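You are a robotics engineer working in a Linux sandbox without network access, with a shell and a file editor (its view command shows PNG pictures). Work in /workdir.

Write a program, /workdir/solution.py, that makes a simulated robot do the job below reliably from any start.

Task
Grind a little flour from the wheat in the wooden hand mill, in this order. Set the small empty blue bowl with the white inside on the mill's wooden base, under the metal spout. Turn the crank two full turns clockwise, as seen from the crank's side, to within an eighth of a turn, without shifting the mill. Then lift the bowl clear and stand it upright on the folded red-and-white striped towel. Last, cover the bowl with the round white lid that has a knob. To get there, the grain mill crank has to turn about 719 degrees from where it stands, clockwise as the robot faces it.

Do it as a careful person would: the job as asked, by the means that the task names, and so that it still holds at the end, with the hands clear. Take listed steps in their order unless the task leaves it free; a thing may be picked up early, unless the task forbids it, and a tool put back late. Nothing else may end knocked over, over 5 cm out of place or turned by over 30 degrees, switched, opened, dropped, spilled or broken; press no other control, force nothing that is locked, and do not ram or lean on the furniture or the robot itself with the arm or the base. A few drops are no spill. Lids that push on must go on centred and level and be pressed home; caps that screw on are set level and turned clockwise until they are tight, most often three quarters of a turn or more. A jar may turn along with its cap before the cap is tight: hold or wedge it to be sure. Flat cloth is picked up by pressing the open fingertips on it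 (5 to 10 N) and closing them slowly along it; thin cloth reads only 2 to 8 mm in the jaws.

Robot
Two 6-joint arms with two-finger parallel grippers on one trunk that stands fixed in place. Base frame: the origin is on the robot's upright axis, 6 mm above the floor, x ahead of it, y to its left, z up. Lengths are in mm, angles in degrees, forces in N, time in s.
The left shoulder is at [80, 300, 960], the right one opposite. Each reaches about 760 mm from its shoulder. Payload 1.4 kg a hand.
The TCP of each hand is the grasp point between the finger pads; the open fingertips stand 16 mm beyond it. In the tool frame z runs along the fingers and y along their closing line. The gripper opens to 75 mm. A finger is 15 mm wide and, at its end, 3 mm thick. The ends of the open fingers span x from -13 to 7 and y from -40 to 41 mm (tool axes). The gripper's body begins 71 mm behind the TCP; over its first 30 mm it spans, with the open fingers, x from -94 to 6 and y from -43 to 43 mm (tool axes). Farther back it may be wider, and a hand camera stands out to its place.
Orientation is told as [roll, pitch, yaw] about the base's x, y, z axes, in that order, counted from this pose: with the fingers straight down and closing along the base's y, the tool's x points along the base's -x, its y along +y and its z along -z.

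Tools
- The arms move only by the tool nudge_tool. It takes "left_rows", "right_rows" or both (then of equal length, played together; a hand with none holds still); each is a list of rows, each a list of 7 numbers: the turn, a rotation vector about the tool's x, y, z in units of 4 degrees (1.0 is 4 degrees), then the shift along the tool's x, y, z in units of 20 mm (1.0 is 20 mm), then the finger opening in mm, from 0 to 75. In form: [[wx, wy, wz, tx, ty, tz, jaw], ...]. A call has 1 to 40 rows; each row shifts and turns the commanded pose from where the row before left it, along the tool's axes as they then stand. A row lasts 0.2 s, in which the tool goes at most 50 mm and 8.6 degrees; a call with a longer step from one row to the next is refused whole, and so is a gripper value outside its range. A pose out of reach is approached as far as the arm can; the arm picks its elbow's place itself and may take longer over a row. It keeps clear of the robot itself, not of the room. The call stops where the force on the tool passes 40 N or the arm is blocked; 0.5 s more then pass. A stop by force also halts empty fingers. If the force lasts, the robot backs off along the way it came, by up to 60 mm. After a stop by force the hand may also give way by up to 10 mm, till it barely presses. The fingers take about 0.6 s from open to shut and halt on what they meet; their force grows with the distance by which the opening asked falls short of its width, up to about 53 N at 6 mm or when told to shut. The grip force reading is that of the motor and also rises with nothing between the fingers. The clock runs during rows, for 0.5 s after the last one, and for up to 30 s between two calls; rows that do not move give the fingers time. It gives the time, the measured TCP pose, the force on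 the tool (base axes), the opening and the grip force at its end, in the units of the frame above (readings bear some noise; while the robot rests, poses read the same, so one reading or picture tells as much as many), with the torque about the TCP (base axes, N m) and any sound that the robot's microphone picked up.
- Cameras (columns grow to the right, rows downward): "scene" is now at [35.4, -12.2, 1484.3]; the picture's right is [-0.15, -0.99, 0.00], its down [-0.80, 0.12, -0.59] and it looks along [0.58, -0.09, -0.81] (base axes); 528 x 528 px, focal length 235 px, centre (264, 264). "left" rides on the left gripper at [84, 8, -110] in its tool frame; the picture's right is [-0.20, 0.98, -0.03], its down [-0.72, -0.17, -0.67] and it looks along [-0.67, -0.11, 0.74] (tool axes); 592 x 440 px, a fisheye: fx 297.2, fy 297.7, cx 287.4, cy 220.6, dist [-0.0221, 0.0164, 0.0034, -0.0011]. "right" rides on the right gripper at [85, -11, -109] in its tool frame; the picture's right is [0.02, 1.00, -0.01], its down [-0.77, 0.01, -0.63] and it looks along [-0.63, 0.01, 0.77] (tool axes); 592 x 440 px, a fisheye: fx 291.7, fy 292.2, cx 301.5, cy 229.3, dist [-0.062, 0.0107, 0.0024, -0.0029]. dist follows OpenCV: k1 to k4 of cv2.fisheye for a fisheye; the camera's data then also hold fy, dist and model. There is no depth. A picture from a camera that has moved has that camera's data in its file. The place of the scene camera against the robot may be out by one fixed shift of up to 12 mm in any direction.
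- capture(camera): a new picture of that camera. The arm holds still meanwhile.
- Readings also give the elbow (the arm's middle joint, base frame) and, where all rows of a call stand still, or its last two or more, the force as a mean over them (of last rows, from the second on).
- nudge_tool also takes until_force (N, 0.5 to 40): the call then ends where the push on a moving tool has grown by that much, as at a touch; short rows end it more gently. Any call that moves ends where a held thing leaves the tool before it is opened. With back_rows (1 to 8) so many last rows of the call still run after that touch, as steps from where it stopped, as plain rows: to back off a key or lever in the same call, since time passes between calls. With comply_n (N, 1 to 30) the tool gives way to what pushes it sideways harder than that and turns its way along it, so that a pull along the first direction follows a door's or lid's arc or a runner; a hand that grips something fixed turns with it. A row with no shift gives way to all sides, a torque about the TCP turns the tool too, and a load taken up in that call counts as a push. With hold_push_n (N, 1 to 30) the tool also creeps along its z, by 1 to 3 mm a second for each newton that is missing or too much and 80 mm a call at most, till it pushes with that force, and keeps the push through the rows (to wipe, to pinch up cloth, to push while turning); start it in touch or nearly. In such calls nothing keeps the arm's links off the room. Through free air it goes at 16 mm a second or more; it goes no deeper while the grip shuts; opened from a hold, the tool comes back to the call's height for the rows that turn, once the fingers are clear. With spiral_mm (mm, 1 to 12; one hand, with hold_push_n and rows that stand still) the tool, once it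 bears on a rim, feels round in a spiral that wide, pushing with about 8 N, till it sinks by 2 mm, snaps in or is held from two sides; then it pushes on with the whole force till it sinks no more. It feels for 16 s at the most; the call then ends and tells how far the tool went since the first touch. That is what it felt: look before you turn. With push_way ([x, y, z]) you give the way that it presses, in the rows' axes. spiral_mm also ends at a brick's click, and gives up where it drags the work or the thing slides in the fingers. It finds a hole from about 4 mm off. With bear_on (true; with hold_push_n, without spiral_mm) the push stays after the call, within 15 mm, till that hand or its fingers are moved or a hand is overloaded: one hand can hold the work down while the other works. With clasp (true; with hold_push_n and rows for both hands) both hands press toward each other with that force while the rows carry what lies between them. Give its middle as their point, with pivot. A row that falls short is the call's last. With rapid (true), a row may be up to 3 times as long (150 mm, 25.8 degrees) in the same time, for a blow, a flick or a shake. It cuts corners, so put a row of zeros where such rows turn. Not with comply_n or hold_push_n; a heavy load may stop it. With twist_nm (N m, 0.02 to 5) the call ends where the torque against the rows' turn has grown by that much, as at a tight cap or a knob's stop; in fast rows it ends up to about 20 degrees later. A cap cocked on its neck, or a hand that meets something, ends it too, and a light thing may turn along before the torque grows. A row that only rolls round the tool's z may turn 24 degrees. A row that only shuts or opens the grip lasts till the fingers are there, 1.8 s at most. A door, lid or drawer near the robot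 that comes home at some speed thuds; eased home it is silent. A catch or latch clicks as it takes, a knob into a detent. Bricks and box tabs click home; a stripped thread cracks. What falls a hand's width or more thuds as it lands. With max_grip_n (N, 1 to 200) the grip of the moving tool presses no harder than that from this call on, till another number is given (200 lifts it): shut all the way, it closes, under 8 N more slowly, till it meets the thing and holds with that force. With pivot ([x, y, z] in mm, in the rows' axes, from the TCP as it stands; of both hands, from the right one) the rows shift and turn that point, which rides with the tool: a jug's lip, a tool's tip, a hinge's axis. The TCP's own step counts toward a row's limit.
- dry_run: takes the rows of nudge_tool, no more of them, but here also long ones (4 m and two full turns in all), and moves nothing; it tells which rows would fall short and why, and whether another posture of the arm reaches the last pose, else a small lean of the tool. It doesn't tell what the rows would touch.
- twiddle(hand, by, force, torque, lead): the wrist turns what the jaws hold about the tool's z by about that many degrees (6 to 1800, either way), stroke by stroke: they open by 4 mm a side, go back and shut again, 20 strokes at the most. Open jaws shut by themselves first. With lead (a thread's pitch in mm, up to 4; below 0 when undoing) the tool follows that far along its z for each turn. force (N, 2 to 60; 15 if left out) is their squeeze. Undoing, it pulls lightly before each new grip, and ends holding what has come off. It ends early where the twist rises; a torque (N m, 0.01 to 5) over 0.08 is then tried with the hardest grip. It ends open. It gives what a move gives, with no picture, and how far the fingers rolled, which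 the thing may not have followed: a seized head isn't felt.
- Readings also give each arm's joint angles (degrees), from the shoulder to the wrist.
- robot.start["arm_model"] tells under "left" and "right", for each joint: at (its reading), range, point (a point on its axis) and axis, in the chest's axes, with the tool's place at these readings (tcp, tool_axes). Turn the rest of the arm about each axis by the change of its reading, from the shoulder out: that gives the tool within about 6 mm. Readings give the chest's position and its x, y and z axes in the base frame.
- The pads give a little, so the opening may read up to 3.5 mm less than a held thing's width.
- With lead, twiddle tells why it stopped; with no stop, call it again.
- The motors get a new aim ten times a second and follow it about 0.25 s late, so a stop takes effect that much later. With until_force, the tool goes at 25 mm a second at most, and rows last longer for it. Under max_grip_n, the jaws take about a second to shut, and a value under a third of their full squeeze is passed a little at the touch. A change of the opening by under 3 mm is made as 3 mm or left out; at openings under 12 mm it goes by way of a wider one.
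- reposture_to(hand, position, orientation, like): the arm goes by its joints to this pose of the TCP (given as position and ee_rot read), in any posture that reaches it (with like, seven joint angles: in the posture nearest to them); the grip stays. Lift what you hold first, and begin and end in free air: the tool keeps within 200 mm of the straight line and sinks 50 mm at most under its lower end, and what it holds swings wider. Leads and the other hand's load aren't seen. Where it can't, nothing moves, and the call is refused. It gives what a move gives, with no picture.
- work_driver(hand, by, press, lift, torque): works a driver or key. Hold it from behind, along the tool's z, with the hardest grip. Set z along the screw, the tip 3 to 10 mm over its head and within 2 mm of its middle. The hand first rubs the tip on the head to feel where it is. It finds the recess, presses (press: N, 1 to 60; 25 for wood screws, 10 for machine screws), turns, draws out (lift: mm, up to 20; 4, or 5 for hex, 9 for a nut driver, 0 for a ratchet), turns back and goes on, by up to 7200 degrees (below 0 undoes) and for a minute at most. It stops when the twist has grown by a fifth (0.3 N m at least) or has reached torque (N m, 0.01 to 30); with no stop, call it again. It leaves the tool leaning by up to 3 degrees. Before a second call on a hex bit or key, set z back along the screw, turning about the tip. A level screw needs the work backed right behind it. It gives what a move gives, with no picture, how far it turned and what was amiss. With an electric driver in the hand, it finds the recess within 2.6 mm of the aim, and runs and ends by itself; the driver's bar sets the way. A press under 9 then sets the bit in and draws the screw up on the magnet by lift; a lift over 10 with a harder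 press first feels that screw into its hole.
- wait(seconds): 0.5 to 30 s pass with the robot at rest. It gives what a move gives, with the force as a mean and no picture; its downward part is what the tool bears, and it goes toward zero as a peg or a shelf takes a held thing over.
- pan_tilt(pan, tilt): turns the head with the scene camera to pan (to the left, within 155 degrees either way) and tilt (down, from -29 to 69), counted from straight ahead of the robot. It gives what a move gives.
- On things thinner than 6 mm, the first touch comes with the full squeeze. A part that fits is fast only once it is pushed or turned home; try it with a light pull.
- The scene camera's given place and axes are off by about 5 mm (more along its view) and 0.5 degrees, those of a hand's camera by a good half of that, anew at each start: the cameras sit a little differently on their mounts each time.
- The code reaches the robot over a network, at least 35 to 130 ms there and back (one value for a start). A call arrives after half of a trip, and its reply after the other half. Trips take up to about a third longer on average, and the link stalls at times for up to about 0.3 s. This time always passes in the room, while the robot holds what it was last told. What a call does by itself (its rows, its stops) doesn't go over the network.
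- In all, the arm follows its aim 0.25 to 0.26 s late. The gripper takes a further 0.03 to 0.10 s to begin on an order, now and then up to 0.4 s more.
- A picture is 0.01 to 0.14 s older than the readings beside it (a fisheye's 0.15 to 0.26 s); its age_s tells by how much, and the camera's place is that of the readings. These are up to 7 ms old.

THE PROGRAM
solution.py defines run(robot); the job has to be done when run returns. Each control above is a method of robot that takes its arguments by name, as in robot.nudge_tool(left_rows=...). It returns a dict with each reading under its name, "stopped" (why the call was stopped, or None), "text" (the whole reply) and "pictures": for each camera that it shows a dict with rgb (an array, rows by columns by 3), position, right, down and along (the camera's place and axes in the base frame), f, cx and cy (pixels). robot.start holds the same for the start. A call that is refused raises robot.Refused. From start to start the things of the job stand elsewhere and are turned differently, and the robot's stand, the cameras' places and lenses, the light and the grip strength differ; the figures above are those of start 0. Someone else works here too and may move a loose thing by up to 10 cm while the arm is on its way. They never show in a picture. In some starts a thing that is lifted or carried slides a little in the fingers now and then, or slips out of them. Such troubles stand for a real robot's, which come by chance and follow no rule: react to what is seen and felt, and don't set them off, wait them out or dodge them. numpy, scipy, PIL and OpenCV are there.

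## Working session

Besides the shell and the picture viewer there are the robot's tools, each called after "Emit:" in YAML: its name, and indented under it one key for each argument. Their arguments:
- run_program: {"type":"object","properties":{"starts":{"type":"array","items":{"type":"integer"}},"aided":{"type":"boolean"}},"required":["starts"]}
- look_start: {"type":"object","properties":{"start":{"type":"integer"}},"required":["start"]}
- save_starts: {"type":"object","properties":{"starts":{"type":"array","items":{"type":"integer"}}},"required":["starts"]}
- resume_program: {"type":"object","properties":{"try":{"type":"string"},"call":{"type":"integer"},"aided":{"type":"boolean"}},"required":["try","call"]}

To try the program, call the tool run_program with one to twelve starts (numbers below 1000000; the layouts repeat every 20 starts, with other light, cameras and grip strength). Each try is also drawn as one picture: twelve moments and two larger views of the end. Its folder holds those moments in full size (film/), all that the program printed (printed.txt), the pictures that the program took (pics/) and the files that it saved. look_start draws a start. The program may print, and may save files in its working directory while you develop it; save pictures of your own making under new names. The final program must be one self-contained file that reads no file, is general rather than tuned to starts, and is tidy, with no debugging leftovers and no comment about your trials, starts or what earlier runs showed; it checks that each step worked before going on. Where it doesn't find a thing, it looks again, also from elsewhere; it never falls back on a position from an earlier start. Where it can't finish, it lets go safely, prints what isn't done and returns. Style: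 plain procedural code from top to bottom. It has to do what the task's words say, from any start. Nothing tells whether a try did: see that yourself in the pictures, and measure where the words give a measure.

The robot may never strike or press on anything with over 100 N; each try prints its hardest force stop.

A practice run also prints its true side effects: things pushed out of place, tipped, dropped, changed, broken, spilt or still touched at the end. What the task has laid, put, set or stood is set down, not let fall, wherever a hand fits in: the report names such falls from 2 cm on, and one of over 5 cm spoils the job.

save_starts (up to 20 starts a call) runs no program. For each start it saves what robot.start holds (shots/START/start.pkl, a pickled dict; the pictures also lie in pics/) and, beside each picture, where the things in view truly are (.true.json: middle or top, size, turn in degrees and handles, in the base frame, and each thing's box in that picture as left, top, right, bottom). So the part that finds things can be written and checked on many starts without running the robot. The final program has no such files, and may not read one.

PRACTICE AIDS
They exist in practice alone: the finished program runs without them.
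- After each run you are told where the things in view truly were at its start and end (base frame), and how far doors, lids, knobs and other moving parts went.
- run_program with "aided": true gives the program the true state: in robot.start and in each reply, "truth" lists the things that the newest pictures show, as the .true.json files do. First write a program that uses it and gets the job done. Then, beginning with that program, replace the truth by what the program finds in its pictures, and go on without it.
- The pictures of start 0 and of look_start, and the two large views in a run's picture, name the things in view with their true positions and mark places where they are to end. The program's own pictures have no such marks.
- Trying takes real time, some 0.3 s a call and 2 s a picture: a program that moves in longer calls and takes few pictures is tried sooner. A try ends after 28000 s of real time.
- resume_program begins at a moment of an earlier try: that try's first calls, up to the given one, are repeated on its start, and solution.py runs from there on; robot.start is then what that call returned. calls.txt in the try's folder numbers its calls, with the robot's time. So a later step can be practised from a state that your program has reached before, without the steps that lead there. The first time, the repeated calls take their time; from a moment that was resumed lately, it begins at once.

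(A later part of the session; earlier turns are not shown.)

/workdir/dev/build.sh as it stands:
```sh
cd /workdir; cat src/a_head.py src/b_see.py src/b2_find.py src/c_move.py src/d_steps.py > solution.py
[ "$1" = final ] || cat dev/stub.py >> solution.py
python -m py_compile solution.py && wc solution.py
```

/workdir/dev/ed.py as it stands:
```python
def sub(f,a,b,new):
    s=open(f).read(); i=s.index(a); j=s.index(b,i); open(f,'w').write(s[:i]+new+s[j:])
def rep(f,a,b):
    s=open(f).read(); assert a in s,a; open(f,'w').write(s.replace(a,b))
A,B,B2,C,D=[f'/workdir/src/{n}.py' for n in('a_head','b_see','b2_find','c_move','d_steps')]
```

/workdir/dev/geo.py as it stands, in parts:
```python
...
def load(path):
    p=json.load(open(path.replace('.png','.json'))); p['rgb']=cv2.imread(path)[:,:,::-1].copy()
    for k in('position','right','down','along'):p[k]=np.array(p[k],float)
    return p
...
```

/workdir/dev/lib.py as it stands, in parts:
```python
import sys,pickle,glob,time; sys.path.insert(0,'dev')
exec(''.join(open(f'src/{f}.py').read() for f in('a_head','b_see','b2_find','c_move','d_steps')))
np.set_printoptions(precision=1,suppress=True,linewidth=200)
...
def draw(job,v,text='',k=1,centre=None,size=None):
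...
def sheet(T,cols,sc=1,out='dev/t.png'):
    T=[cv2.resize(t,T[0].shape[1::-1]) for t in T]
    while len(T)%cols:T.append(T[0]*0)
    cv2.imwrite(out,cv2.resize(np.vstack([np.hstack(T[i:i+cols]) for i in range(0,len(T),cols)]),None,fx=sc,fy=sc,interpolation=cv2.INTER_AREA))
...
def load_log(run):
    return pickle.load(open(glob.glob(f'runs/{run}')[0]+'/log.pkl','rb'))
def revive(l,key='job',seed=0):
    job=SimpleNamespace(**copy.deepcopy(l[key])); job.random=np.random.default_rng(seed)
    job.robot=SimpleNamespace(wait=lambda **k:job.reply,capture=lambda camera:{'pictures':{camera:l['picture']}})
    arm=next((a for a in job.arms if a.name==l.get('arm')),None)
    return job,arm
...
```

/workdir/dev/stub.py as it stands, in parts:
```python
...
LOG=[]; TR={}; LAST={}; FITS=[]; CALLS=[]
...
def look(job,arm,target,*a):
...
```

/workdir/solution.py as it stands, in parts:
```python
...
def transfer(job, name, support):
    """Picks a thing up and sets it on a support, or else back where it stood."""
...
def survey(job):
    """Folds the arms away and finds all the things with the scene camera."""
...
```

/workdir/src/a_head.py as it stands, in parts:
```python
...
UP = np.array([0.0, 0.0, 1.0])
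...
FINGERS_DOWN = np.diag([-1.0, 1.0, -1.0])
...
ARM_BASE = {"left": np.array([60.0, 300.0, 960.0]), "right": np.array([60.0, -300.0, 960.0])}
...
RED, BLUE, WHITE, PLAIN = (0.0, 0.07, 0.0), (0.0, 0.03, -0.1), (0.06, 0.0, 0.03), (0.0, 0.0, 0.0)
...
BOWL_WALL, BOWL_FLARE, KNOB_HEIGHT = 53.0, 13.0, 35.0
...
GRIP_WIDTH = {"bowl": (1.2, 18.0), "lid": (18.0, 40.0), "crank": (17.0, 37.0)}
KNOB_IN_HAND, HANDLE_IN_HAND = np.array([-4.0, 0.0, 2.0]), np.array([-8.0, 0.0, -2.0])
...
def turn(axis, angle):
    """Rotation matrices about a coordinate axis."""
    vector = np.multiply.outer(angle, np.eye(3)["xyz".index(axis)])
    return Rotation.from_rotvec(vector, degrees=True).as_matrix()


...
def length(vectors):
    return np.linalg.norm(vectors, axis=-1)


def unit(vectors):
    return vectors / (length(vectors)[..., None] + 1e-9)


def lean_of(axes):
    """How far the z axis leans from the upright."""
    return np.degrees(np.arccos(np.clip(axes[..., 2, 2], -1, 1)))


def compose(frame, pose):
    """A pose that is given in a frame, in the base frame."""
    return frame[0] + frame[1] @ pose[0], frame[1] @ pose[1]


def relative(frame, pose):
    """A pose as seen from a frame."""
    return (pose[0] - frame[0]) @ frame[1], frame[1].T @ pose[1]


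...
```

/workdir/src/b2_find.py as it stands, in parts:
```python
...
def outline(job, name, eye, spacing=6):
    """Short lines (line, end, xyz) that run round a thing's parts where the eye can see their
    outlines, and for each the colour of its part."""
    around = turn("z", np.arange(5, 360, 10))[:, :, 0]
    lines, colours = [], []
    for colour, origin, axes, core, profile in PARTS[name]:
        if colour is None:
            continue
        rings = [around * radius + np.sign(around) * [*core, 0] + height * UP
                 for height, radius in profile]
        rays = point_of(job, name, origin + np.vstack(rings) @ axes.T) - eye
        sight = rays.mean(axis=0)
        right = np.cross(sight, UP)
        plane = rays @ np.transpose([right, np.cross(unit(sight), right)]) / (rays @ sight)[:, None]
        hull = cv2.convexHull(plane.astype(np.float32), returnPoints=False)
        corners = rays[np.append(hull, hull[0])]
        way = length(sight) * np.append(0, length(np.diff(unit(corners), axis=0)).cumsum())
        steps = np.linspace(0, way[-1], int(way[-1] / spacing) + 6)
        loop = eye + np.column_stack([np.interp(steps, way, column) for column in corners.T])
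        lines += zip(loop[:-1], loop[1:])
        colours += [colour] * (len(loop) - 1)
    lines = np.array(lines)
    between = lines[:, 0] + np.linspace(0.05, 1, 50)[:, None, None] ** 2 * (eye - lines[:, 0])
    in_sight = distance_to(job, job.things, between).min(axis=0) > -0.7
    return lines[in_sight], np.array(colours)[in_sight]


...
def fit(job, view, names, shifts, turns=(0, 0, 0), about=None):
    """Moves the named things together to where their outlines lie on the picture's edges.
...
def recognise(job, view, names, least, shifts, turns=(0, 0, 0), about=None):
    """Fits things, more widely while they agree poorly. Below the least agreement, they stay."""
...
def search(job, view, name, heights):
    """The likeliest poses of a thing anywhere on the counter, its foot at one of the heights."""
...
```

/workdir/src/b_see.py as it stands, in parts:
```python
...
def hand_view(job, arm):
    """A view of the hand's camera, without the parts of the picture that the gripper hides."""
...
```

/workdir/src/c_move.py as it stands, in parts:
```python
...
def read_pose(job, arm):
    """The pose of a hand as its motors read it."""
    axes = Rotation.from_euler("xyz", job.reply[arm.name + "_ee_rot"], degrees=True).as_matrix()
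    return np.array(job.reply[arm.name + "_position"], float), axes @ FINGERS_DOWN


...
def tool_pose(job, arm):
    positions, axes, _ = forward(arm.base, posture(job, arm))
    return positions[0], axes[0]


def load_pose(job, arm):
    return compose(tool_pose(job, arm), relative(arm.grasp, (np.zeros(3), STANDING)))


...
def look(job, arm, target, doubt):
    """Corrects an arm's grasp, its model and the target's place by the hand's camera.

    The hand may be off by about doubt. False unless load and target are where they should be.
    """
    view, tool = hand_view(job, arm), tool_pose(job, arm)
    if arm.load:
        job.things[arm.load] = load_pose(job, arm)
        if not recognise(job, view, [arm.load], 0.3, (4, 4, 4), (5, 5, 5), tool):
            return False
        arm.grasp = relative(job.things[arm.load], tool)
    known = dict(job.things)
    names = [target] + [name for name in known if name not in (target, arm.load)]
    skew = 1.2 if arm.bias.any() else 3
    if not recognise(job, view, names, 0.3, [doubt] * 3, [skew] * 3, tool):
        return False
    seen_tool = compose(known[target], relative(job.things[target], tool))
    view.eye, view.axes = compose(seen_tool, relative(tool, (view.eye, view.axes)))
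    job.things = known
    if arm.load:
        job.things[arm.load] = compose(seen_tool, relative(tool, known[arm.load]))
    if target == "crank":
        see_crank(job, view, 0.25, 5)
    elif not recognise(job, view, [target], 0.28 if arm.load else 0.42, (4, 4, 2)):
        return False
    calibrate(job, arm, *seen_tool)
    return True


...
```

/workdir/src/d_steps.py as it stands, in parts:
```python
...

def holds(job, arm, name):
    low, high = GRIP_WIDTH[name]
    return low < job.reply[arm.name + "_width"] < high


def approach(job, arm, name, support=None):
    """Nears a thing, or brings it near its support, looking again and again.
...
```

View /workdir/dev/t.jpg

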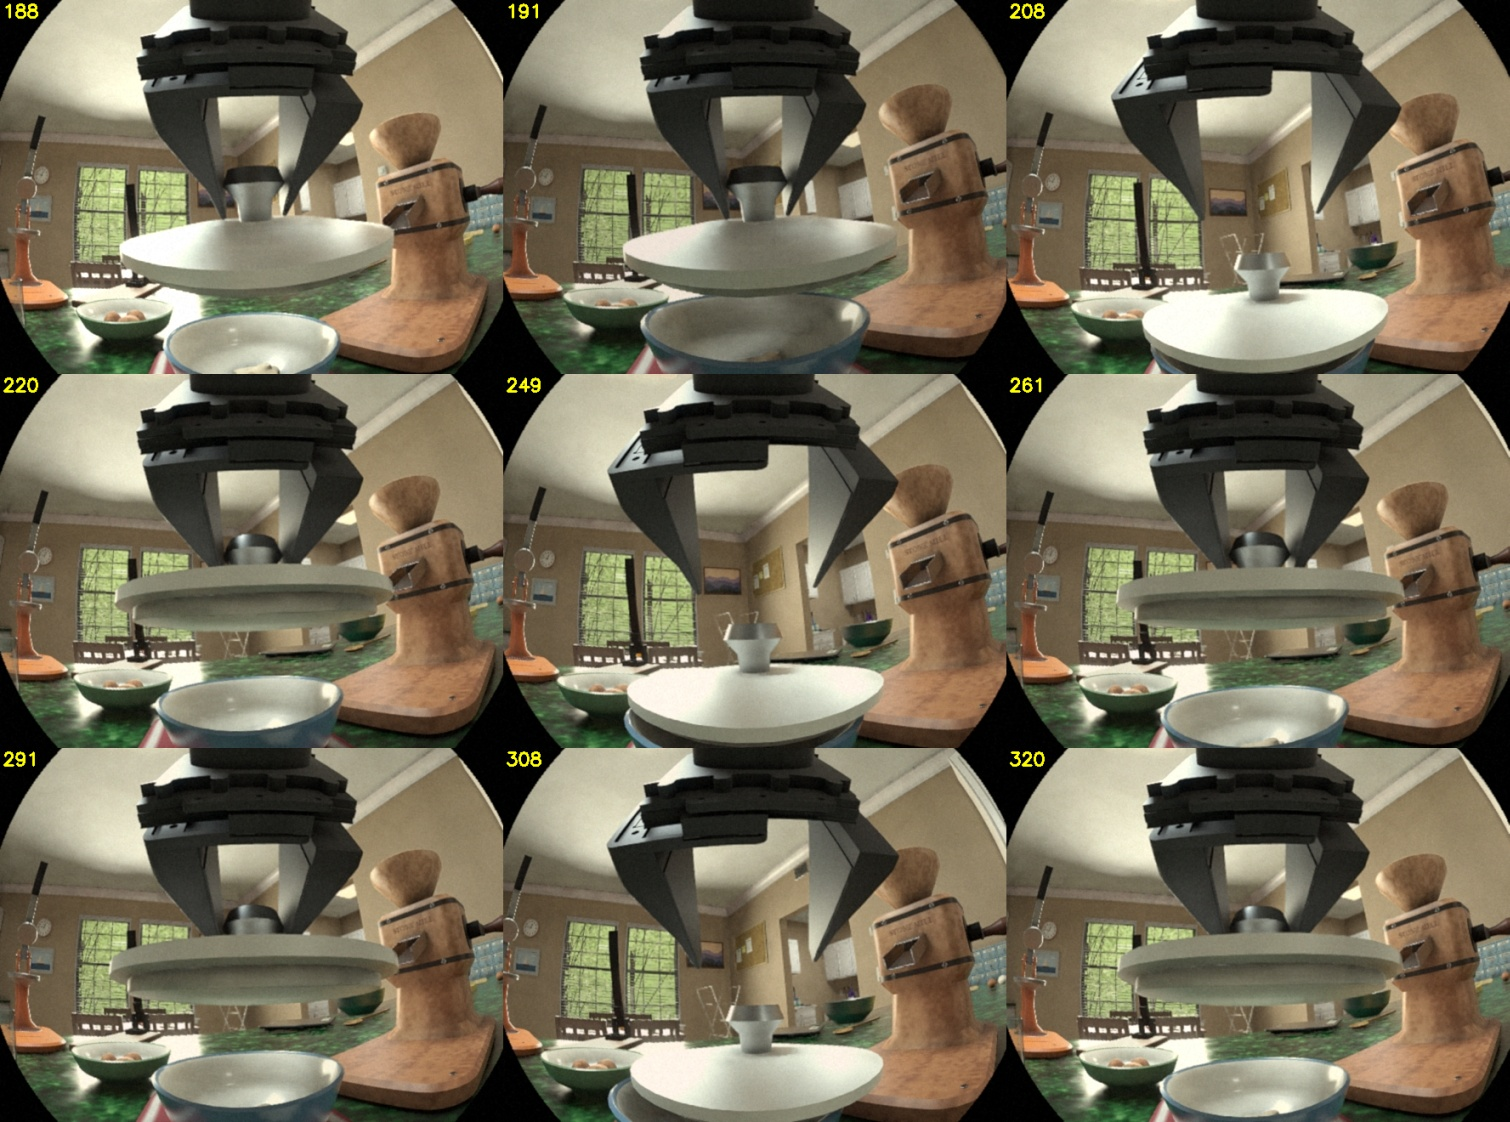

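Emit:
save_starts:
  starts: [29919,22214]

```text
shots/29919: start.pkl, pics/000_scene.true.json, pics/000_right.true.json, pics/000_left.true.json
shots/22214: start.pkl, pics/000_scene.true.json, pics/000_right.true.json, pics/000_left.true.json
```

```bash
cd /workdir && cat > dev/held.py <<'E'
exec(open('dev/lib.py').read())
import json
def picture(f):
    p=json.load(open(f[:-4]+'.json')); p['rgb']=cv2.imread(f)[...,::-1].copy(); return p
def cam(p): return np.array(p['position'],float),Rotation.from_matrix(np.column_stack([p['right'],p['down'],p['along']])).as_matrix()
st=pickle.load(open('shots/29919/start.pkl','rb'))
arm=SimpleNamespace(name='left',base=ARM_BASE['left'],bias=np.zeros(6),load='lid')
mount=relative(cam(st['pictures']['left']),read_pose(SimpleNamespace(reply=st),arm)); T=[]
for n,tilt in (('188',58),('191',58),('220',70),('261',70),('291',73),('320',73)):
    p=picture(f'runs/021_start29919/pics/{n}_left.png'); P,A=compose(cam(p),mount)
    reply={'left_position':P,'left_ee_rot':Rotation.from_matrix(A@FINGERS_DOWN).as_euler('xyz',degrees=True),'left_width':33}
    job=SimpleNamespace(reply=reply,things={},scale=1.083,random=np.random.default_rng(0))
    job.robot=SimpleNamespace(wait=lambda **k:reply,capture=lambda camera:{'pictures':{camera:p}})
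    v=hand_view(job,arm); tool=tool_pose(job,arm); ax=turn('y',-tilt)@FINGERS_DOWN; arm.grasp=(job.scale*KNOB_HEIGHT*UP-ax@KNOB_IN_HAND,ax); out=[]
    for w in (2.2,1.5,1,1):
        job.things['lid']=load_pose(job,arm); q=fit(job,v,['lid'],w*np.array([4,4,4]),w*np.array([5,5,5]),tool); g=relative(job.things['lid'],tool)
        out.append(f'{q:.2f} {g[0]-arm.grasp[0]} t{180-lean_of(g[1]):.0f}')
    print(n,f'tool {180-lean_of(A):.0f}',*out,sep=' | '); T.append(draw(job,v,n)[150:400,80:520])
sheet(T,3,1.1,'dev/t.jpg')
E
python dev/held.py
```

```text
188 | tool 67 | 0.80 [6.  3.4 0.4] t55 | 0.80 [5.9 3.4 0.5] t55 | 0.81 [5.7 3.8 0.4] t55 | 0.79 [5.9 3.3 0.5] t55
191 | tool 68 | 0.78 [5.3 3.5 0.5] t55 | 0.78 [5.6 3.4 0.5] t55 | 0.79 [5.5 3.3 0.5] t55 | 0.79 [5.2 3.2 0.5] t55
220 | tool 69 | 0.16 [-1.8 13.6  6.9] t56 | 0.18 [ 0.2 12.7  7.6] t56 | 0.26 [0.3 0.  7.1] t65 | 0.13 [-0.9  6.4  6.6] t63
261 | tool 69 | 0.21 [11.3 16.7  7.9] t58 | 0.12 [ 5.   6.7 11.9] t53 | 0.23 [-0.6  0.2  6.7] t62 | 0.22 [3.  0.7 6.3] t62
291 | tool 69 | 0.16 [-1.8 12.9  6.4] t55 | 0.08 [5.  9.5 9. ] t54 | 0.23 [1.2 0.7 6.3] t65 | 0.24 [1.8 0.5 6.4] t65
320 | tool 70 | 0.19 [10.7 11.9  3.9] t56 | 0.12 [ 4.1 10.9  9.2] t49 | 0.19 [2.4 0.7 5.6] t64 | 0.28 [ 0.2 -0.1  4.1] t64
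```

View /workdir/dev/t.jpg

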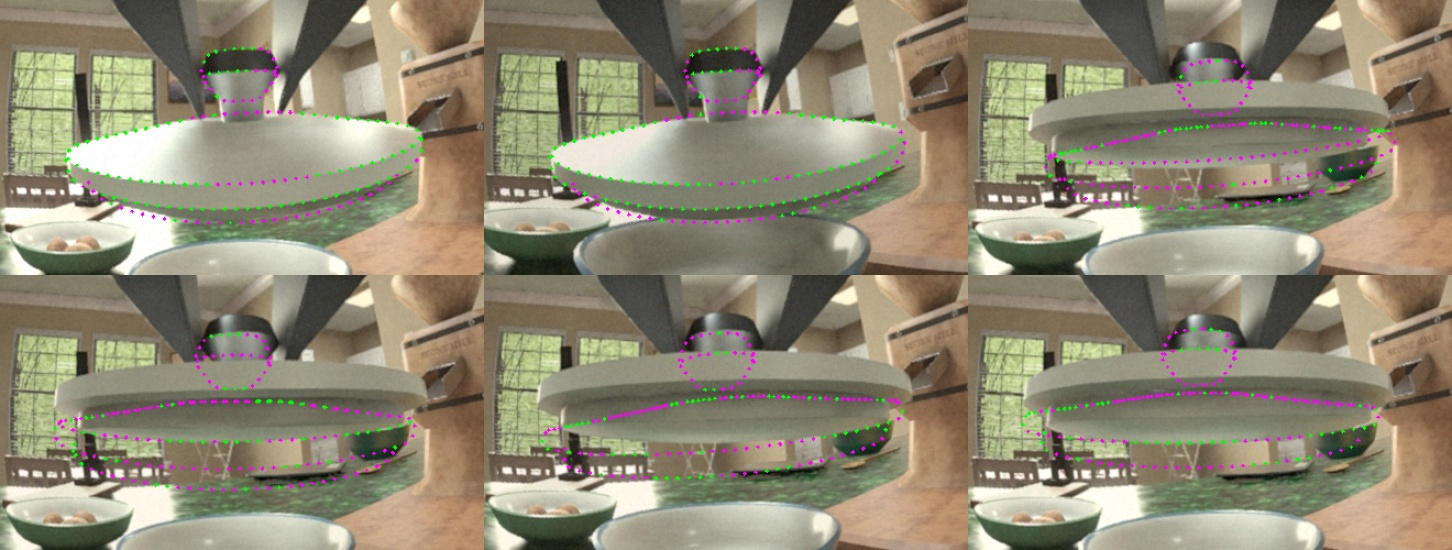

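```bash
cd /workdir && cat > /tmp/e.py <<'E'
exec(open('dev/ed.py').read())
rep(B2,'''        colours += [colour] * (len(loop) - 1)
''','''        shaded = colour == WHITE and unit(sight) @ job.things[name][1][:, 2] > -0.1
        colours += [PLAIN if shaded else colour] * (len(loop) - 1)
''')
rep(B2,'''outlines, and for each the colour of its part."""''','''outlines, and for each the colour of its part. White stands out only when seen from above."""''')
E
python /tmp/e.py; python dev/held.py
```

```text
188 | tool 67 | 0.65 [5.6 3.8 0.4] t55 | 0.66 [5.8 3.5 0.5] t55 | 0.64 [5.3 3.6 0.5] t55 | 0.65 [5.8 3.3 0.5] t55
191 | tool 68 | 0.78 [5.4 3.3 0.5] t55 | 0.62 [6.1 3.5 0.4] t55 | 0.76 [5.2 3.5 0.5] t55 | 0.62 [5.2 3.3 0.5] t55
220 | tool 69 | 0.18 [-2.7 12.1  7.2] t55 | 0.18 [-0.7 12.9  7.2] t55 | 0.47 [ 1.3  3.5 -0.4] t70 | 0.48 [ 1.8  3.  -0.3] t70
261 | tool 69 | 0.15 [11.2 16.5  7.9] t58 | 0.17 [-0.1 -0.4  6.9] t69 | 0.52 [5.6 3.3 0.2] t69 | 0.52 [5.7 2.8 0.2] t69
291 | tool 69 | 0.19 [-2.2 13.   5.8] t54 | 0.33 [-1.5 -0.5  1.6] t68 | 0.51 [ 4.9  3.5 -0.1] t70 | 0.52 [5.4 3.5 0. ] t70
320 | tool 70 | 0.16 [ 6.3 10.5  4.2] t54 | 0.21 [ 0.8 12.2  6.5] t54 | 0.45 [ 3.8  3.2 -0.3] t70 | 0.45 [ 3.8  3.1 -0.2] t70
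```

View /workdir/dev/t.jpg

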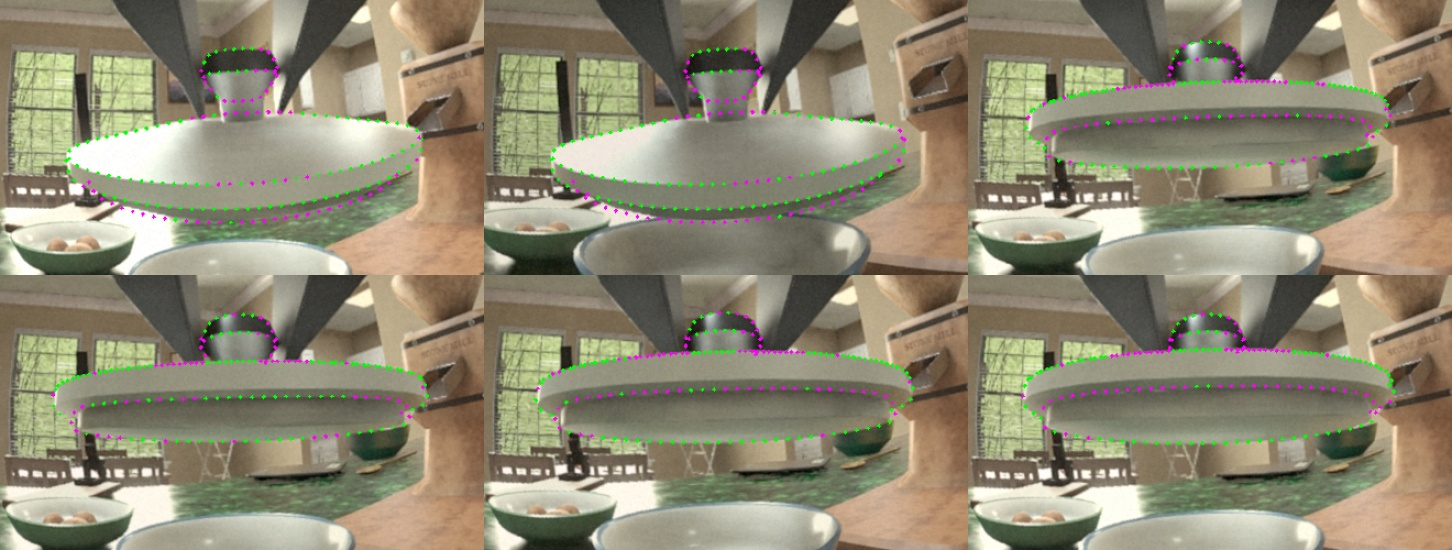

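```bash
cd /workdir && cat > /tmp/e.py <<'E'
exec(open('dev/ed.py').read())
rep(C,'''        job.things[arm.load] = load_pose(job, arm)
        if not recognise(job, view, [arm.load], 0.3, (4, 4, 4), (5, 5, 5), tool):
            return False
''','''        if not holds(job, arm, arm.load):
            return False
        job.things[arm.load] = load_pose(job, arm)
        recognise(job, view, [arm.load], 0.3, (4, 4, 4), (5, 5, 5), tool)
''')
rep(C,'False unless load and target are where they should be.','False if the load is lost or the target is not there.')
H='''def holds(job, arm, name):
    low, high = GRIP_WIDTH[name]
    return low < job.reply[arm.name + "_width"] < high


'''
rep(D,H,'')
rep(C,'def load_pose(',H+'def load_pose(')
E
python /tmp/e.py; awk 'length>100' src/*.py
cat > dev/loaded.py <<'E'
exec(open('dev/lib.py').read())
exec(open('dev/stub.py').read())
import re
for name in sys.argv[1:]:
    L,C=load_log(name); old={int(m.group(1)):l for l in open(f'runs/{name}/trace.txt') if (m:=re.match(r' \[(\d+)@',l))}
    for i,l in enumerate(L):
        job,arm=revive(l)
        if not arm or not arm.load: continue
        TR.update(l['truth']); LAST['picture']=None; buf=io.StringIO()
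        with contextlib.redirect_stdout(buf): look(job,arm,l['target'],l['doubt'][0])
        f=lambda s:(re.search(r'(True|False) (\w+ [\d.-]+)?',s).group(0), re.search(r'rel err (\[.*?\]) lean (\S+)',s).groups())
        print(name[9:],i,l['target'],f(old[i]),'->',f(buf.getvalue()),flush=True)
E
(python dev/loaded.py 010_start{22,23,24,25,26,27,28,29} > /tmp/a.txt 2>&1 & python dev/loaded.py 010_start{30,31,33,34} 012_start{52,58} 019_start{9010,13414} > /tmp/b.txt 2>&1; wait)
python - <<'E'
import re,numpy as np
R={}
for l in open('/tmp/a.txt').readlines()+open('/tmp/b.txt').readlines():
    V=[np.array(v.split(),float) for v in re.findall(r'\[(.*?)\]',l)]
    if len(V)!=2: print('??',l.strip()); continue
    R.setdefault(l.split()[2],[]).append(V)
    if 'False' in l or np.abs(V[0]-V[1]).max()>2.5 or np.abs(V[1]).max()>7: print(l.strip())
for k,v in R.items():
    v=np.array(v); print(k,len(v),'rms old',np.sqrt(np.nanmean(v[:,0]**2,0)).round(1),'new',np.sqrt(np.nanmean(v[:,1]**2,0)).round(1))
E
```

```text
22 3 mill ('True bowl 0.57', ('[6.3 4.2 0.8]', '4/3')) -> ('True bowl 0.62', ('[9.  4.6 0.3]', '3/3'))
22 4 mill ('True bowl 0.61', ('[5.9 3.2 3. ]', '1/1')) -> ('True bowl 0.59', ('[7.5 2.7 2.2]', '2/1'))
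22 19 towel ('True bowl 0.76', ('[-0.8 -2.5  3.1]', '3/3')) -> ('True bowl 0.78', ('[-4.5 -0.3  2.9]', '3/3'))
22 20 towel ('True bowl 0.75', ('[ 1.4 -3.1  1.9]', '1/1')) -> ('True bowl 0.78', ('[-1.7 -1.2  1.1]', '2/1'))
22 25 bowl ('True lid 0.78', ('[4.8 0.2 0.2]', '1/1')) -> ('True lid 0.65', ('[ 7.1 -1.2  0.2]', '0/1'))
23 7 mill ('True bowl 1.03', ('[-1.1  1.   0.3]', '1/1')) -> ('True bowl 0.74', ('[-3.8  1.   0.5]', '1/1'))
23 23 towel ('True bowl 0.77', ('[ 1.7  0.2 -0.5]', '8/8')) -> ('True bowl 0.76', ('[-1.6 -2.5  0.9]', '8/8'))
23 29 bowl ('True lid 1.01', ('[ 2.6  0.7 -0.7]', '8/10')) -> ('True lid 0.59', ('[-2.5 -1.4 -1.5]', '12/10'))
24 20 towel ('True bowl 0.92', ('[ 2.7 -2.4 -1. ]', '4/4')) -> ('True bowl 0.58', ('[-1.  -0.  -1.1]', '4/4'))
24 21 towel ('True bowl 0.92', ('[ 5.2 -3.3 -1.9]', '2/3')) -> ('True bowl 0.72', ('[6.  0.1 3.9]', '3/3'))
24 22 towel ('True bowl 0.88', ('[ 4.9 -3.1 -1.8]', '1/1')) -> ('True bowl 0.63', ('[-2.1 -0.8  2.1]', '1/1'))
25 3 mill ('True bowl 1.21', ('[ 0.8 -0.6 -1. ]', '1/1')) -> ('True bowl 0.83', ('[ 4.5 -4.5 -4.5]', '5/1'))
25 19 towel ('True bowl 1.10', ('[ 3.2 -1.3 -1.5]', '0/0')) -> ('True bowl 0.81', ('[-4.5  1.8  1.7]', '1/0'))
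25 20 towel ('True bowl 1.09', ('[ 1.5 -2.3 -1.8]', '3/2')) -> ('True bowl 0.75', ('[-4.6 -0.3  0.9]', '4/2'))
25 21 towel ('True bowl 1.12', ('[ 0.9 -1.5 -1.2]', '0/1')) -> ('True bowl 0.79', ('[-4.   1.7  0.7]', '1/1'))
26 3 mill ('True bowl 0.83', ('[-1.3 -0.7  1.6]', '5/3')) -> ('True bowl 0.87', ('[-3.6 -0.4 -2.8]', '5/3'))
26 22 towel ('True bowl 0.90', ('[-6.9  6.2  4.7]', '4/3')) -> ('True bowl 0.86', ('[-2.4 -1.3 -0.1]', '5/3'))
26 23 towel ('True bowl 0.97', ('[-3.9  5.   4. ]', '0/3')) -> ('True bowl 0.90', ('[-11.2   5.6   6.2]', '1/3'))
26 24 towel ('True bowl 0.87', ('[-2.2  6.3  3.6]', '2/2')) -> ('True bowl 0.82', ('[-9.9  6.9  4.7]', '1/2'))
26 28 bowl ('True lid 0.94', ('[ 5.8  0.4 -1.4]', '4/5')) -> ('True lid 0.54', ('[ 7.2  1.  -1.6]', '5/5'))
26 29 bowl ('True lid 0.91', ('[2.1 1.8 1.1]', '1/2')) -> ('True lid 0.54', ('[ 4.9  0.  -0.4]', '1/2'))
27 3 mill ('True bowl 0.84', ('[ 1.2 -1.1  0.1]', '3/5')) -> ('True bowl 0.62', ('[ 5.9 -1.3 -3.5]', '6/5'))
27 4 mill ('True bowl 0.79', ('[ 0.7 -0.4  0.7]', '2/2')) -> ('True bowl 0.59', ('[ 5.4  1.9 -3.2]', '5/2'))
27 19 towel ('True bowl 0.80', ('[ 5.7  1.3 -2. ]', '2/2')) -> ('True bowl 0.90', ('[-1.8 -1.5 -0.7]', '3/2'))
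27 20 towel ('True bowl 0.91', ('[ 4.4  1.4 -0.8]', '1/2')) -> ('True bowl 0.89', ('[-3.2 -0.8  1.6]', '1/2'))
27 28 bowl ('True lid 0.99', ('[ 1.3 -1.7 -0.5]', '9/9')) -> ('True lid 0.66', ('[-7.5 -7.4 -0.8]', '11/9'))
27 32 bowl ('True lid 0.32', ('[4.7 3.3 3.9]', '1/4')) -> ('True lid 0.48', ('[ 0.3 -1.6  0.6]', '3/4'))
27 33 bowl ('True lid 0.44', ('[4.2 2.3 3.4]', '1/2')) -> ('True lid 0.45', ('[ 0.6 -1.2  0.6]', '2/2'))
27 34 bowl ('True lid 0.57', ('[4.2 3.5 0.7]', '2/3')) -> ('True lid 0.48', ('[ 2.8 -0.4  0.3]', '2/3'))
28 3 mill ('True bowl 1.02', ('[-0.7  3.3  3. ]', '2/2')) -> ('True bowl 0.88', ('[-3.8  2.2  3.7]', '3/2'))
28 4 mill ('True bowl 0.81', ('[-1.5  1.3  1.2]', '0/0')) -> ('True bowl 0.75', ('[-4.1  0.9  2.1]', '1/0'))
28 19 towel ('True bowl 1.00', ('[ 0.7 -2.9  0.8]', '4/4')) -> ('True bowl 0.63', ('[ 1.  -1.8 -1.9]', '5/4'))
29 4 mill ('True bowl 0.84', ('[-6.6  1.3  1.4]', '1/2')) -> ('True bowl 0.64', ('[-8.1  2.   1.5]', '2/2'))
29 19 towel ('True bowl 0.87', ('[ 4.4 -1.7 -1.5]', '3/4')) -> ('True bowl 0.86', ('[-3.3 -1.9  1.1]', '3/4'))
29 20 towel ('True bowl 0.93', ('[ 5.9 -2.4 -1.5]', '1/1')) -> ('True bowl 0.93', ('[-1.3 -0.5  0.6]', '3/1'))
30 19 towel ('True bowl 0.94', ('[-5.1  7.7  4.1]', '2/2')) -> ('True bowl 0.76', ('[-2.3 -0.3  0.3]', '2/2'))
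30 20 towel ('True bowl 1.03', ('[-4.   8.5  5.8]', '1/2')) -> ('True bowl 0.83', ('[-9.8 11.8  8. ]', '2/2'))
30 24 bowl ('True lid 0.84', ('[-4.   0.1  5.6]', '3/3')) -> ('True lid 0.84', ('[-9.   1.1 10. ]', '3/3'))
31 20 towel ('True bowl 0.76', ('[ 2.  -3.9 -2.8]', '8/8')) -> ('True bowl 0.76', ('[-4.9  0.4  0.4]', '8/8'))
31 21 towel ('True bowl 0.73', ('[ 2.9 -2.7 -3.9]', '9/7')) -> ('True bowl 0.73', ('[-3.9  2.3  0.2]', '8/7'))
33 19 towel ('True bowl 0.78', ('[ 6.6  1.1 -2.8]', '5/3')) -> ('True bowl 0.32', ('[-14.8  -2.1   7.4]', '6/3'))
33 20 towel ('True bowl 0.96', ('[ 6.5 -0.5 -4.6]', '5/3')) -> ('True bowl 0.95', ('[-1.  -1.2 -1. ]', '6/3'))
34 19 towel ('True bowl 0.75', ('[ 3.2 -4.9 -1. ]', '3/3')) -> ('True bowl 0.75', ('[-2.7 -1.3 -0. ]', '2/3'))
34 20 towel ('True bowl 0.75', ('[ 3.1 -4.8 -1.8]', '1/4')) -> ('True bowl 0.77', ('[ 0.1 -0.1 -2.7]', '2/4'))
34 25 bowl ('False lid 0.82', ('[-1.7  0.9 -0.2]', '3/3')) -> ('True lid 0.63', ('[ 1.4 -1.6  0.5]', '3/3'))
52 4 mill ('True bowl 0.68', ('[-0.6  0.3  0.3]', '2/1')) -> ('True bowl 0.69', ('[ 2.3 -0.5 -0.9]', '2/1'))
52 19 towel ('True bowl 0.73', ('[-8.2  8.9  6.4]', '3/3')) -> ('True bowl 0.75', ('[-6.2  0.3  3.1]', '3/3'))
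52 20 towel ('True bowl 0.76', ('[-7.3 10.   6.1]', '1/2')) -> ('True bowl 0.86', ('[-13.   10.2   7.6]', '1/2'))
52 24 towel ('True bowl 0.67', ('[-6.   6.6  4.3]', '4/2')) -> ('True bowl 0.77', ('[-3.4 -2.8 -0.7]', '4/2'))
52 25 towel ('True bowl 0.73', ('[-4.8  9.   4.8]', '1/3')) -> ('True bowl 0.75', ('[-10.7  10.7   6.9]', '1/3'))
58 3 mill ('True bowl 0.89', ('[-2.2  1.1  3.2]', '4/4')) -> ('True bowl 0.90', ('[3.3 0.8 0.4]', '3/4'))
58 4 mill ('True bowl 0.79', ('[-1.6  1.4  2.1]', '1/1')) -> ('True bowl 0.79', ('[-5.2  1.5  2.3]', '1/1'))
58 19 towel ('True bowl 0.77', ('[-11.2  11.7   6.8]', '6/6')) -> ('True bowl 0.80', ('[-8.6 -3.1  4.1]', '6/6'))
58 20 towel ('True bowl 0.77', ('[-9.7 10.   6.2]', '2/1')) -> ('True bowl 0.77', ('[-13.4  11.4   6.9]', '2/1'))
58 24 towel ('True bowl 0.88', ('[-3.5 13.   1.8]', '2/3')) -> ('True bowl 0.76', ('[-5.4 -4.9  2.1]', '3/3'))
58 25 towel ('True bowl 0.93', ('[-7.8 10.9  6.1]', '1/1')) -> ('True bowl 0.85', ('[-9.2 15.4  3.7]', '2/1'))
9010 19 towel ('True bowl 0.95', ('[-8.2  5.   4.6]', '2/5')) -> ('True bowl 0.65', ('[-5.7  1.7  3.3]', '1/5'))
9010 20 towel ('True bowl 0.91', ('[-7.6  3.1  5.2]', '2/4')) -> ('True bowl 0.72', ('[-7.9  3.2  5.1]', '2/4'))
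13414 3 mill ('True bowl 0.87', ('[ 2.5  1.2 -0.8]', '3/4')) -> ('True bowl 0.55', ('[2. 1. 2.]', '5/4'))
13414 4 mill ('True bowl 0.77', ('[ 8.   5.4 -0.3]', '1/3')) -> ('True bowl 0.46', ('[ 5.9  3.7 -3.5]', '5/3'))
13414 5 mill ('True bowl 0.76', ('[ 8.7  3.  -0. ]', '1/2')) -> ('True bowl 0.48', ('[10.4  2.5 -0. ]', '1/2'))
13414 26 bowl ('True lid 0.85', ('[ 7.6 -1.9 -0.8]', '5/6')) -> ('True lid 0.86', ('[ 7.5 -1.3 -0.7]', '5/6'))
mill 33 rms old [3.3 1.8 1.4] new [4.3 1.8 1.9]
towel 40 rms old [5.1 5.6 3.5] new [6.3 4.8 3.4]
bowl 44 rms old [2.9 1.4 1.4] new [3.4 1.6 1.8]
```

```bash
cd /workdir && cat > dev/loaded.py <<'E'
import sys
src=open('dev/lib.py').read().replace("'d_steps')))","'d_steps')).replace(sys.argv[2],sys.argv[3]))")
exec(src)
exec(open('dev/stub.py').read())
import re
R={}
for name in [f'010_start{n}' for n in (22,23,24,25,26,27,28,29,30,31,33,34)]+['012_start52','012_start58','019_start9010','019_start13414']:
    L,C=load_log(name)
    for i,l in enumerate(L):
        job,arm=revive(l)
        if not arm or not arm.load or l['target']=='towel': continue
        TR.update(l['truth']); LAST['picture']=None; buf=io.StringIO()
        with contextlib.redirect_stdout(buf): ok=look(job,arm,l['target'],l['doubt'][0])
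        m=re.search(r'rel err \[(.*?)\] lean (\d+)/(\d+)',buf.getvalue()); LOG.clear()
        R.setdefault(l['target'],[]).append([*np.array(m.group(1).split(),float),int(m.group(2))-int(m.group(3)),ok,int(name[9:]),i])
pickle.dump(R,open(f'/tmp/{sys.argv[1]}.pkl','wb'))
for k,v in R.items():
    v=np.array(v); print(sys.argv[1],k,len(v),'fails',(v[:,4]==0).sum(),'mean',v[:,:4].mean(0),'rms',np.sqrt((v[:,:4]**2).mean(0)),'max',length(v[:,:2]).max().round(1))
E
python dev/loaded.py never '[:, 2] > -0.1' '[:, 2] > 9' > /tmp/a.txt 2>&1 & python dev/loaded.py zero '[:, 2] > -0.1' '[:, 2] > 0' > /tmp/b.txt 2>&1; wait
python dev/loaded.py m01 '[:, 2] > -0.1' '[:, 2] > -0.1' >> /tmp/a.txt 2>&1 & python dev/loaded.py p05 '[:, 2] > -0.1' '[:, 2] > 0.05' >> /tmp/b.txt 2>&1; wait; cat /tmp/a.txt /tmp/b.txt
```

```text
never mill 33 fails 0 mean [ 0.3  1.   0.7 -0.3] rms [4.1 1.6 1.2 0.9] max 10.5
never bowl 44 fails 0 mean [ 1.3  0.1  0.8 -0.2] rms [3.  1.6 1.9 0.8] max 9.1
m01 mill 33 fails 0 mean [0.7 0.8 0.1 0.3] rms [4.3 1.8 1.9 1.4] max 10.7
m01 bowl 44 fails 0 mean [ 1.2 -0.2  0.7 -0.1] rms [3.4 1.6 1.8 1.3] max 10.5
zero mill 33 fails 0 mean [ 0.4  1.   0.5 -0.3] rms [4.  1.7 1.3 1. ] max 10.1
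zero bowl 44 fails 0 mean [ 1.2 -0.1  0.8 -0.1] rms [2.9 1.4 1.8 0.8] max 9.1
p05 mill 33 fails 0 mean [ 0.4  0.9  0.6 -0.3] rms [4.1 1.6 1.3 1. ] max 10.5
p05 bowl 44 fails 0 mean [ 1.2 -0.1  0.8 -0.1] rms [2.9 1.4 1.8 0.8] max 9.1
```

```bash
cd /workdir && cat > /tmp/e.py <<'E'
exec(open('dev/ed.py').read())
rep(B2,'unit(sight) @ job.things[name][1][:, 2] > -0.1','sight @ job.things[name][1][:, 2] > 0')
E
python /tmp/e.py; python dev/held.py; sh dev/build.sh; cat >> solution.py <<'E'
_put=put
def put(job,name,support):
    ok=_put(job,name,support)
    if ok and name=='lid':
        for _ in range(2):
            transfer(job,name,support); survey(job)
        ok=_put(job,name,support)
    return ok
E
```

```text
188 | tool 67 | 0.80 [6.  3.4 0.4] t55 | 0.80 [5.9 3.4 0.5] t55 | 0.81 [5.7 3.8 0.4] t55 | 0.79 [5.9 3.3 0.5] t55
191 | tool 68 | 0.78 [5.3 3.5 0.5] t55 | 0.78 [5.6 3.4 0.5] t55 | 0.79 [5.5 3.3 0.5] t55 | 0.79 [5.2 3.2 0.5] t55
220 | tool 69 | 0.18 [-2.7 12.1  7.2] t55 | 0.18 [-0.7 12.9  7.2] t55 | 0.47 [ 1.3  3.5 -0.4] t70 | 0.48 [ 1.8  3.  -0.3] t70
261 | tool 69 | 0.20 [11.6 17.   7.8] t58 | 0.17 [-0.1 -0.4  6.9] t69 | 0.52 [5.6 3.3 0.2] t69 | 0.52 [5.7 2.8 0.2] t69
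291 | tool 69 | 0.19 [-2.2 13.   5.8] t54 | 0.33 [-1.5 -0.5  1.6] t68 | 0.51 [ 4.9  3.5 -0.1] t70 | 0.52 [5.4 3.5 0. ] t70
320 | tool 70 | 0.17 [10.  12.6  4. ] t56 | 0.21 [ 0.8 12.2  6.5] t54 | 0.45 [ 3.8  3.2 -0.3] t70 | 0.45 [ 3.8  3.1 -0.2] t70
 1133  6765 54828 solution.py
```

Emit:
run_program:
  starts: [29919,22214,31012,31117]
  aided: true

```text
start 29919: the program ran to its end; ended at 501 s after 236 calls; force stops 0; side effects: none; picture: runs/023_start29919/film.png
truly, at the start (base frame, mm): prep bowl middle [509.0, 61.0, 1015.0], turned 79.0 degrees; grain mill's tray top [660.0, -106.0, 1014.0], turned -174.0 degrees; grain mill crank middle [572.0, -300.0, 1147.0], turned to 0.6 degrees (shut 0.0, open 360.0); folded tea towel middle [682.0, 82.0, 996.0]; cereal dispenser lid middle [523.0, 305.0, 1011.0], turned -9.0 degrees; rolling pin drawer middle [655.0, -466.0, 802.0], slid to 0.0 (shut 0.0, open 435.0); grain mill middle [667.0, -170.0, 1128.0], turned -174.0 degrees
truly, at the end (base frame, mm): prep bowl middle [651.0, 78.0, 1025.0], turned 91.0 degrees; grain mill's tray top [660.0, -106.0, 1014.0], turned -174.0 degrees; grain mill crank middle [572.0, -300.0, 1149.0], turned to 719.3 degrees (shut 0.0, open 360.0); folded tea towel middle [682.0, 82.0, 995.0]; cereal dispenser lid middle [652.0, 78.0, 1076.0], turned -28.0 degrees; baking tool drawer middle [587.0, 283.0, 803.0], slid to 0.0 (shut 0.0, open 435.0); grain mill middle [667.0, -170.0, 1128.0], turned -174.0 degrees
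truly, parts that move: grain mill crank turns from 0 (shut) to 360 (open) degrees: 0.6 at the start, 0.6 to 719.3 on the way, 719.3 at the end; rolling pin drawer slides from 0 (shut) to 435 (open) mm: 0 at the start, 0 to 0 on the way, 0 at the end; baking tool drawer slides from 0 (shut) to 435 (open) mm: 0 at the start, 0 to 0 on the way, 0 at the end
The flour is ground, and the bowl stands covered on the towel. 236 calls 135 s cpu

start 22214: the program ran to its end; ended at 505 s after 242 calls; force stops 0; side effects: none; picture: runs/023_start22214/film.png
truly, at the start (base frame, mm): prep bowl middle [485.0, 60.0, 972.0], turned 77.0 degrees; grain mill's tray top [582.0, -71.0, 972.0], turned 177.0 degrees; grain mill crank middle [467.0, -242.0, 1101.0], turned to 0.6 degrees (shut 0.0, open 360.0); folded tea towel middle [667.0, 108.0, 954.0]; cereal dispenser lid middle [545.0, 345.0, 969.0], turned 17.0 degrees; whisk middle [571.0, 363.0, 772.0], turned -4.0 degrees; wooden spoon middle [570.0, 299.0, 752.0], turned -4.0 degrees; baking tool drawer middle [578.0, 364.0, 768.0], slid to 57.8 (shut 0.0, open 420.0); rolling pin drawer middle [515.0, -360.0, 767.0], slid to 66.3 (shut 0.0, open 420.0); pastry brush middle [545.0, 429.0, 754.0], turned -5.0 degrees; rolling pin middle [396.0, -193.0, 772.0], turned -94.0 degrees; grain mill middle [579.0, -134.0, 1082.0], turned 177.0 degrees; juice glass middle [734.0, 283.0, 992.0], turned 118.0 degrees; spatula middle [562.0, 490.0, 753.0], turned -4.0 degrees
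truly, at the end (base frame, mm): prep bowl middle [660.0, 111.0, 983.0], turned 87.0 degrees; grain mill's tray top [582.0, -71.0, 972.0], turned 177.0 degrees; grain mill crank middle [467.0, -242.0, 1102.0], turned to 719.1 degrees (shut 0.0, open 360.0); folded tea towel middle [668.0, 107.0, 953.0]; cereal dispenser lid middle [655.0, 115.0, 1032.0], turned -3.0 degrees; rolling pin middle [396.0, -193.0, 772.0], turned -94.0 degrees; grain mill middle [579.0, -134.0, 1082.0], turned 177.0 degrees; rolling pin drawer middle [515.0, -360.0, 767.0], slid to 66.3 (shut 0.0, open 420.0); whisk middle [571.0, 363.0, 772.0], turned -4.0 degrees
truly, parts that move: grain mill crank turns from 0 (shut) to 360 (open) degrees: 0.6 at the start, 0.6 to 719.1 on the way, 719.1 at the end; baking tool drawer slides from 0 (shut) to 420 (open) mm: 57.8 at the start, 57.8 to 57.8 on the way, 57.8 at the end; rolling pin drawer slides from 0 (shut) to 420 (open) mm: 66.3 at the start, 66.3 to 66.3 on the way, 66.3 at the end
The flour is ground, and the bowl stands covered on the towel. 242 calls 123 s cpu

start 31012: the program ran to its end; ended at 597 s after 273 calls; force stops 0; side effects: none; picture: runs/023_start31012/film.png
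truly, at the start (base frame, mm): prep bowl middle [520.0, 65.0, 962.0], turned 97.0 degrees; grain mill's tray top [652.0, -65.0, 961.0], turned 156.0 degrees; grain mill crank middle [486.0, -182.0, 1089.0], turned to 0.6 degrees (shut 0.0, open 360.0); folded tea towel middle [702.0, 131.0, 944.0]; cereal dispenser lid middle [568.0, 310.0, 958.0], turned -93.0 degrees; rolling pin middle [479.0, -222.0, 764.0], turned -95.0 degrees; rolling pin drawer middle [587.0, -387.0, 759.0], slid to 70.5 (shut 0.0, open 415.0); baking tool drawer middle [715.0, 323.0, 760.0], slid to 0.0 (shut 0.0, open 415.0); grain mill middle [627.0, -121.0, 1071.0], turned 156.0 degrees; cutting board middle [633.0, -174.0, 747.0], turned -95.0 degrees; juice glass middle [791.0, 326.0, 983.0], turned 99.0 degrees
truly, at the end (base frame, mm): prep bowl middle [703.0, 133.0, 972.0], turned 56.0 degrees; grain mill's tray top [652.0, -65.0, 961.0], turned 156.0 degrees; grain mill crank middle [486.0, -182.0, 1091.0], turned to 717.8 degrees (shut 0.0, open 360.0); folded tea towel middle [703.0, 131.0, 943.0]; cereal dispenser lid middle [702.0, 132.0, 1021.0], turned -114.0 degrees; rolling pin middle [479.0, -222.0, 764.0], turned -95.0 degrees; grain mill middle [627.0, -121.0, 1071.0], turned 156.0 degrees
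truly, parts that move: grain mill crank turns from 0 (shut) to 360 (open) degrees: 0.6 at the start, 0.6 to 717.8 on the way, 717.8 at the end; rolling pin drawer slides from 0 (shut) to 415 (open) mm: 70.5 at the start, 70.5 to 70.5 on the way, 70.5 at the end; baking tool drawer slides from 0 (shut) to 415 (open) mm: 0 at the start, 0 to 0 on the way, 0 at the end
The flour is ground, and the bowl stands covered on the towel. 273 calls 156 s cpu

start 31117: the program ran to its end; ended at 506 s after 253 calls; force stops 0; side effects: none; picture: runs/023_start31117/film.png
truly, at the start (base frame, mm): prep bowl middle [572.0, 165.0, 893.0], turned 78.0 degrees; grain mill's tray top [699.0, 70.0, 892.0], turned 171.0 degrees; grain mill crank middle [578.0, -77.0, 1011.0], turned to 0.6 degrees (shut 0.0, open 360.0); folded tea towel middle [728.0, 234.0, 876.0]; cereal dispenser lid middle [573.0, 318.0, 889.0], turned 105.0 degrees; rolling pin middle [538.0, -41.0, 708.0], turned -85.0 degrees; rolling pin drawer middle [670.0, -176.0, 703.0], slid to 56.1 (shut 0.0, open 388.0); baking tool drawer middle [673.0, 496.0, 704.0], slid to 0.0 (shut 0.0, open 388.0); grain mill middle [690.0, 13.0, 994.0], turned 171.0 degrees; cutting board middle [681.0, 27.0, 691.0], turned -86.0 degrees; probe thermometer middle [805.0, -296.0, 877.0], turned 143.0 degrees
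truly, at the end (base frame, mm): prep bowl middle [736.0, 237.0, 902.0], turned 86.0 degrees; grain mill's tray top [699.0, 70.0, 892.0], turned 171.0 degrees; grain mill crank middle [578.0, -76.0, 1021.0], turned to 709.1 degrees (shut 0.0, open 360.0); folded tea towel middle [729.0, 234.0, 875.0]; cereal dispenser lid middle [738.0, 235.0, 948.0], turned 95.0 degrees
truly, parts that move: grain mill crank turns from 0 (shut) to 360 (open) degrees: 0.6 at the start, 0.6 to 709.1 on the way, 709.1 at the end; rolling pin drawer slides from 0 (shut) to 388 (open) mm: 56.1 at the start, 56.1 to 56.1 on the way, 56.1 at the end; baking tool drawer slides from 0 (shut) to 388 (open) mm: 0 at the start, 0 to 0 on the way, 0 at the end; thermometer button slides from 0 (shut) to 3 (open) mm: -0 at the start, -0 to -0 on the way, -0 at the end
The flour is ground, and the bowl stands covered on the towel. 253 calls 109 s cpu
```

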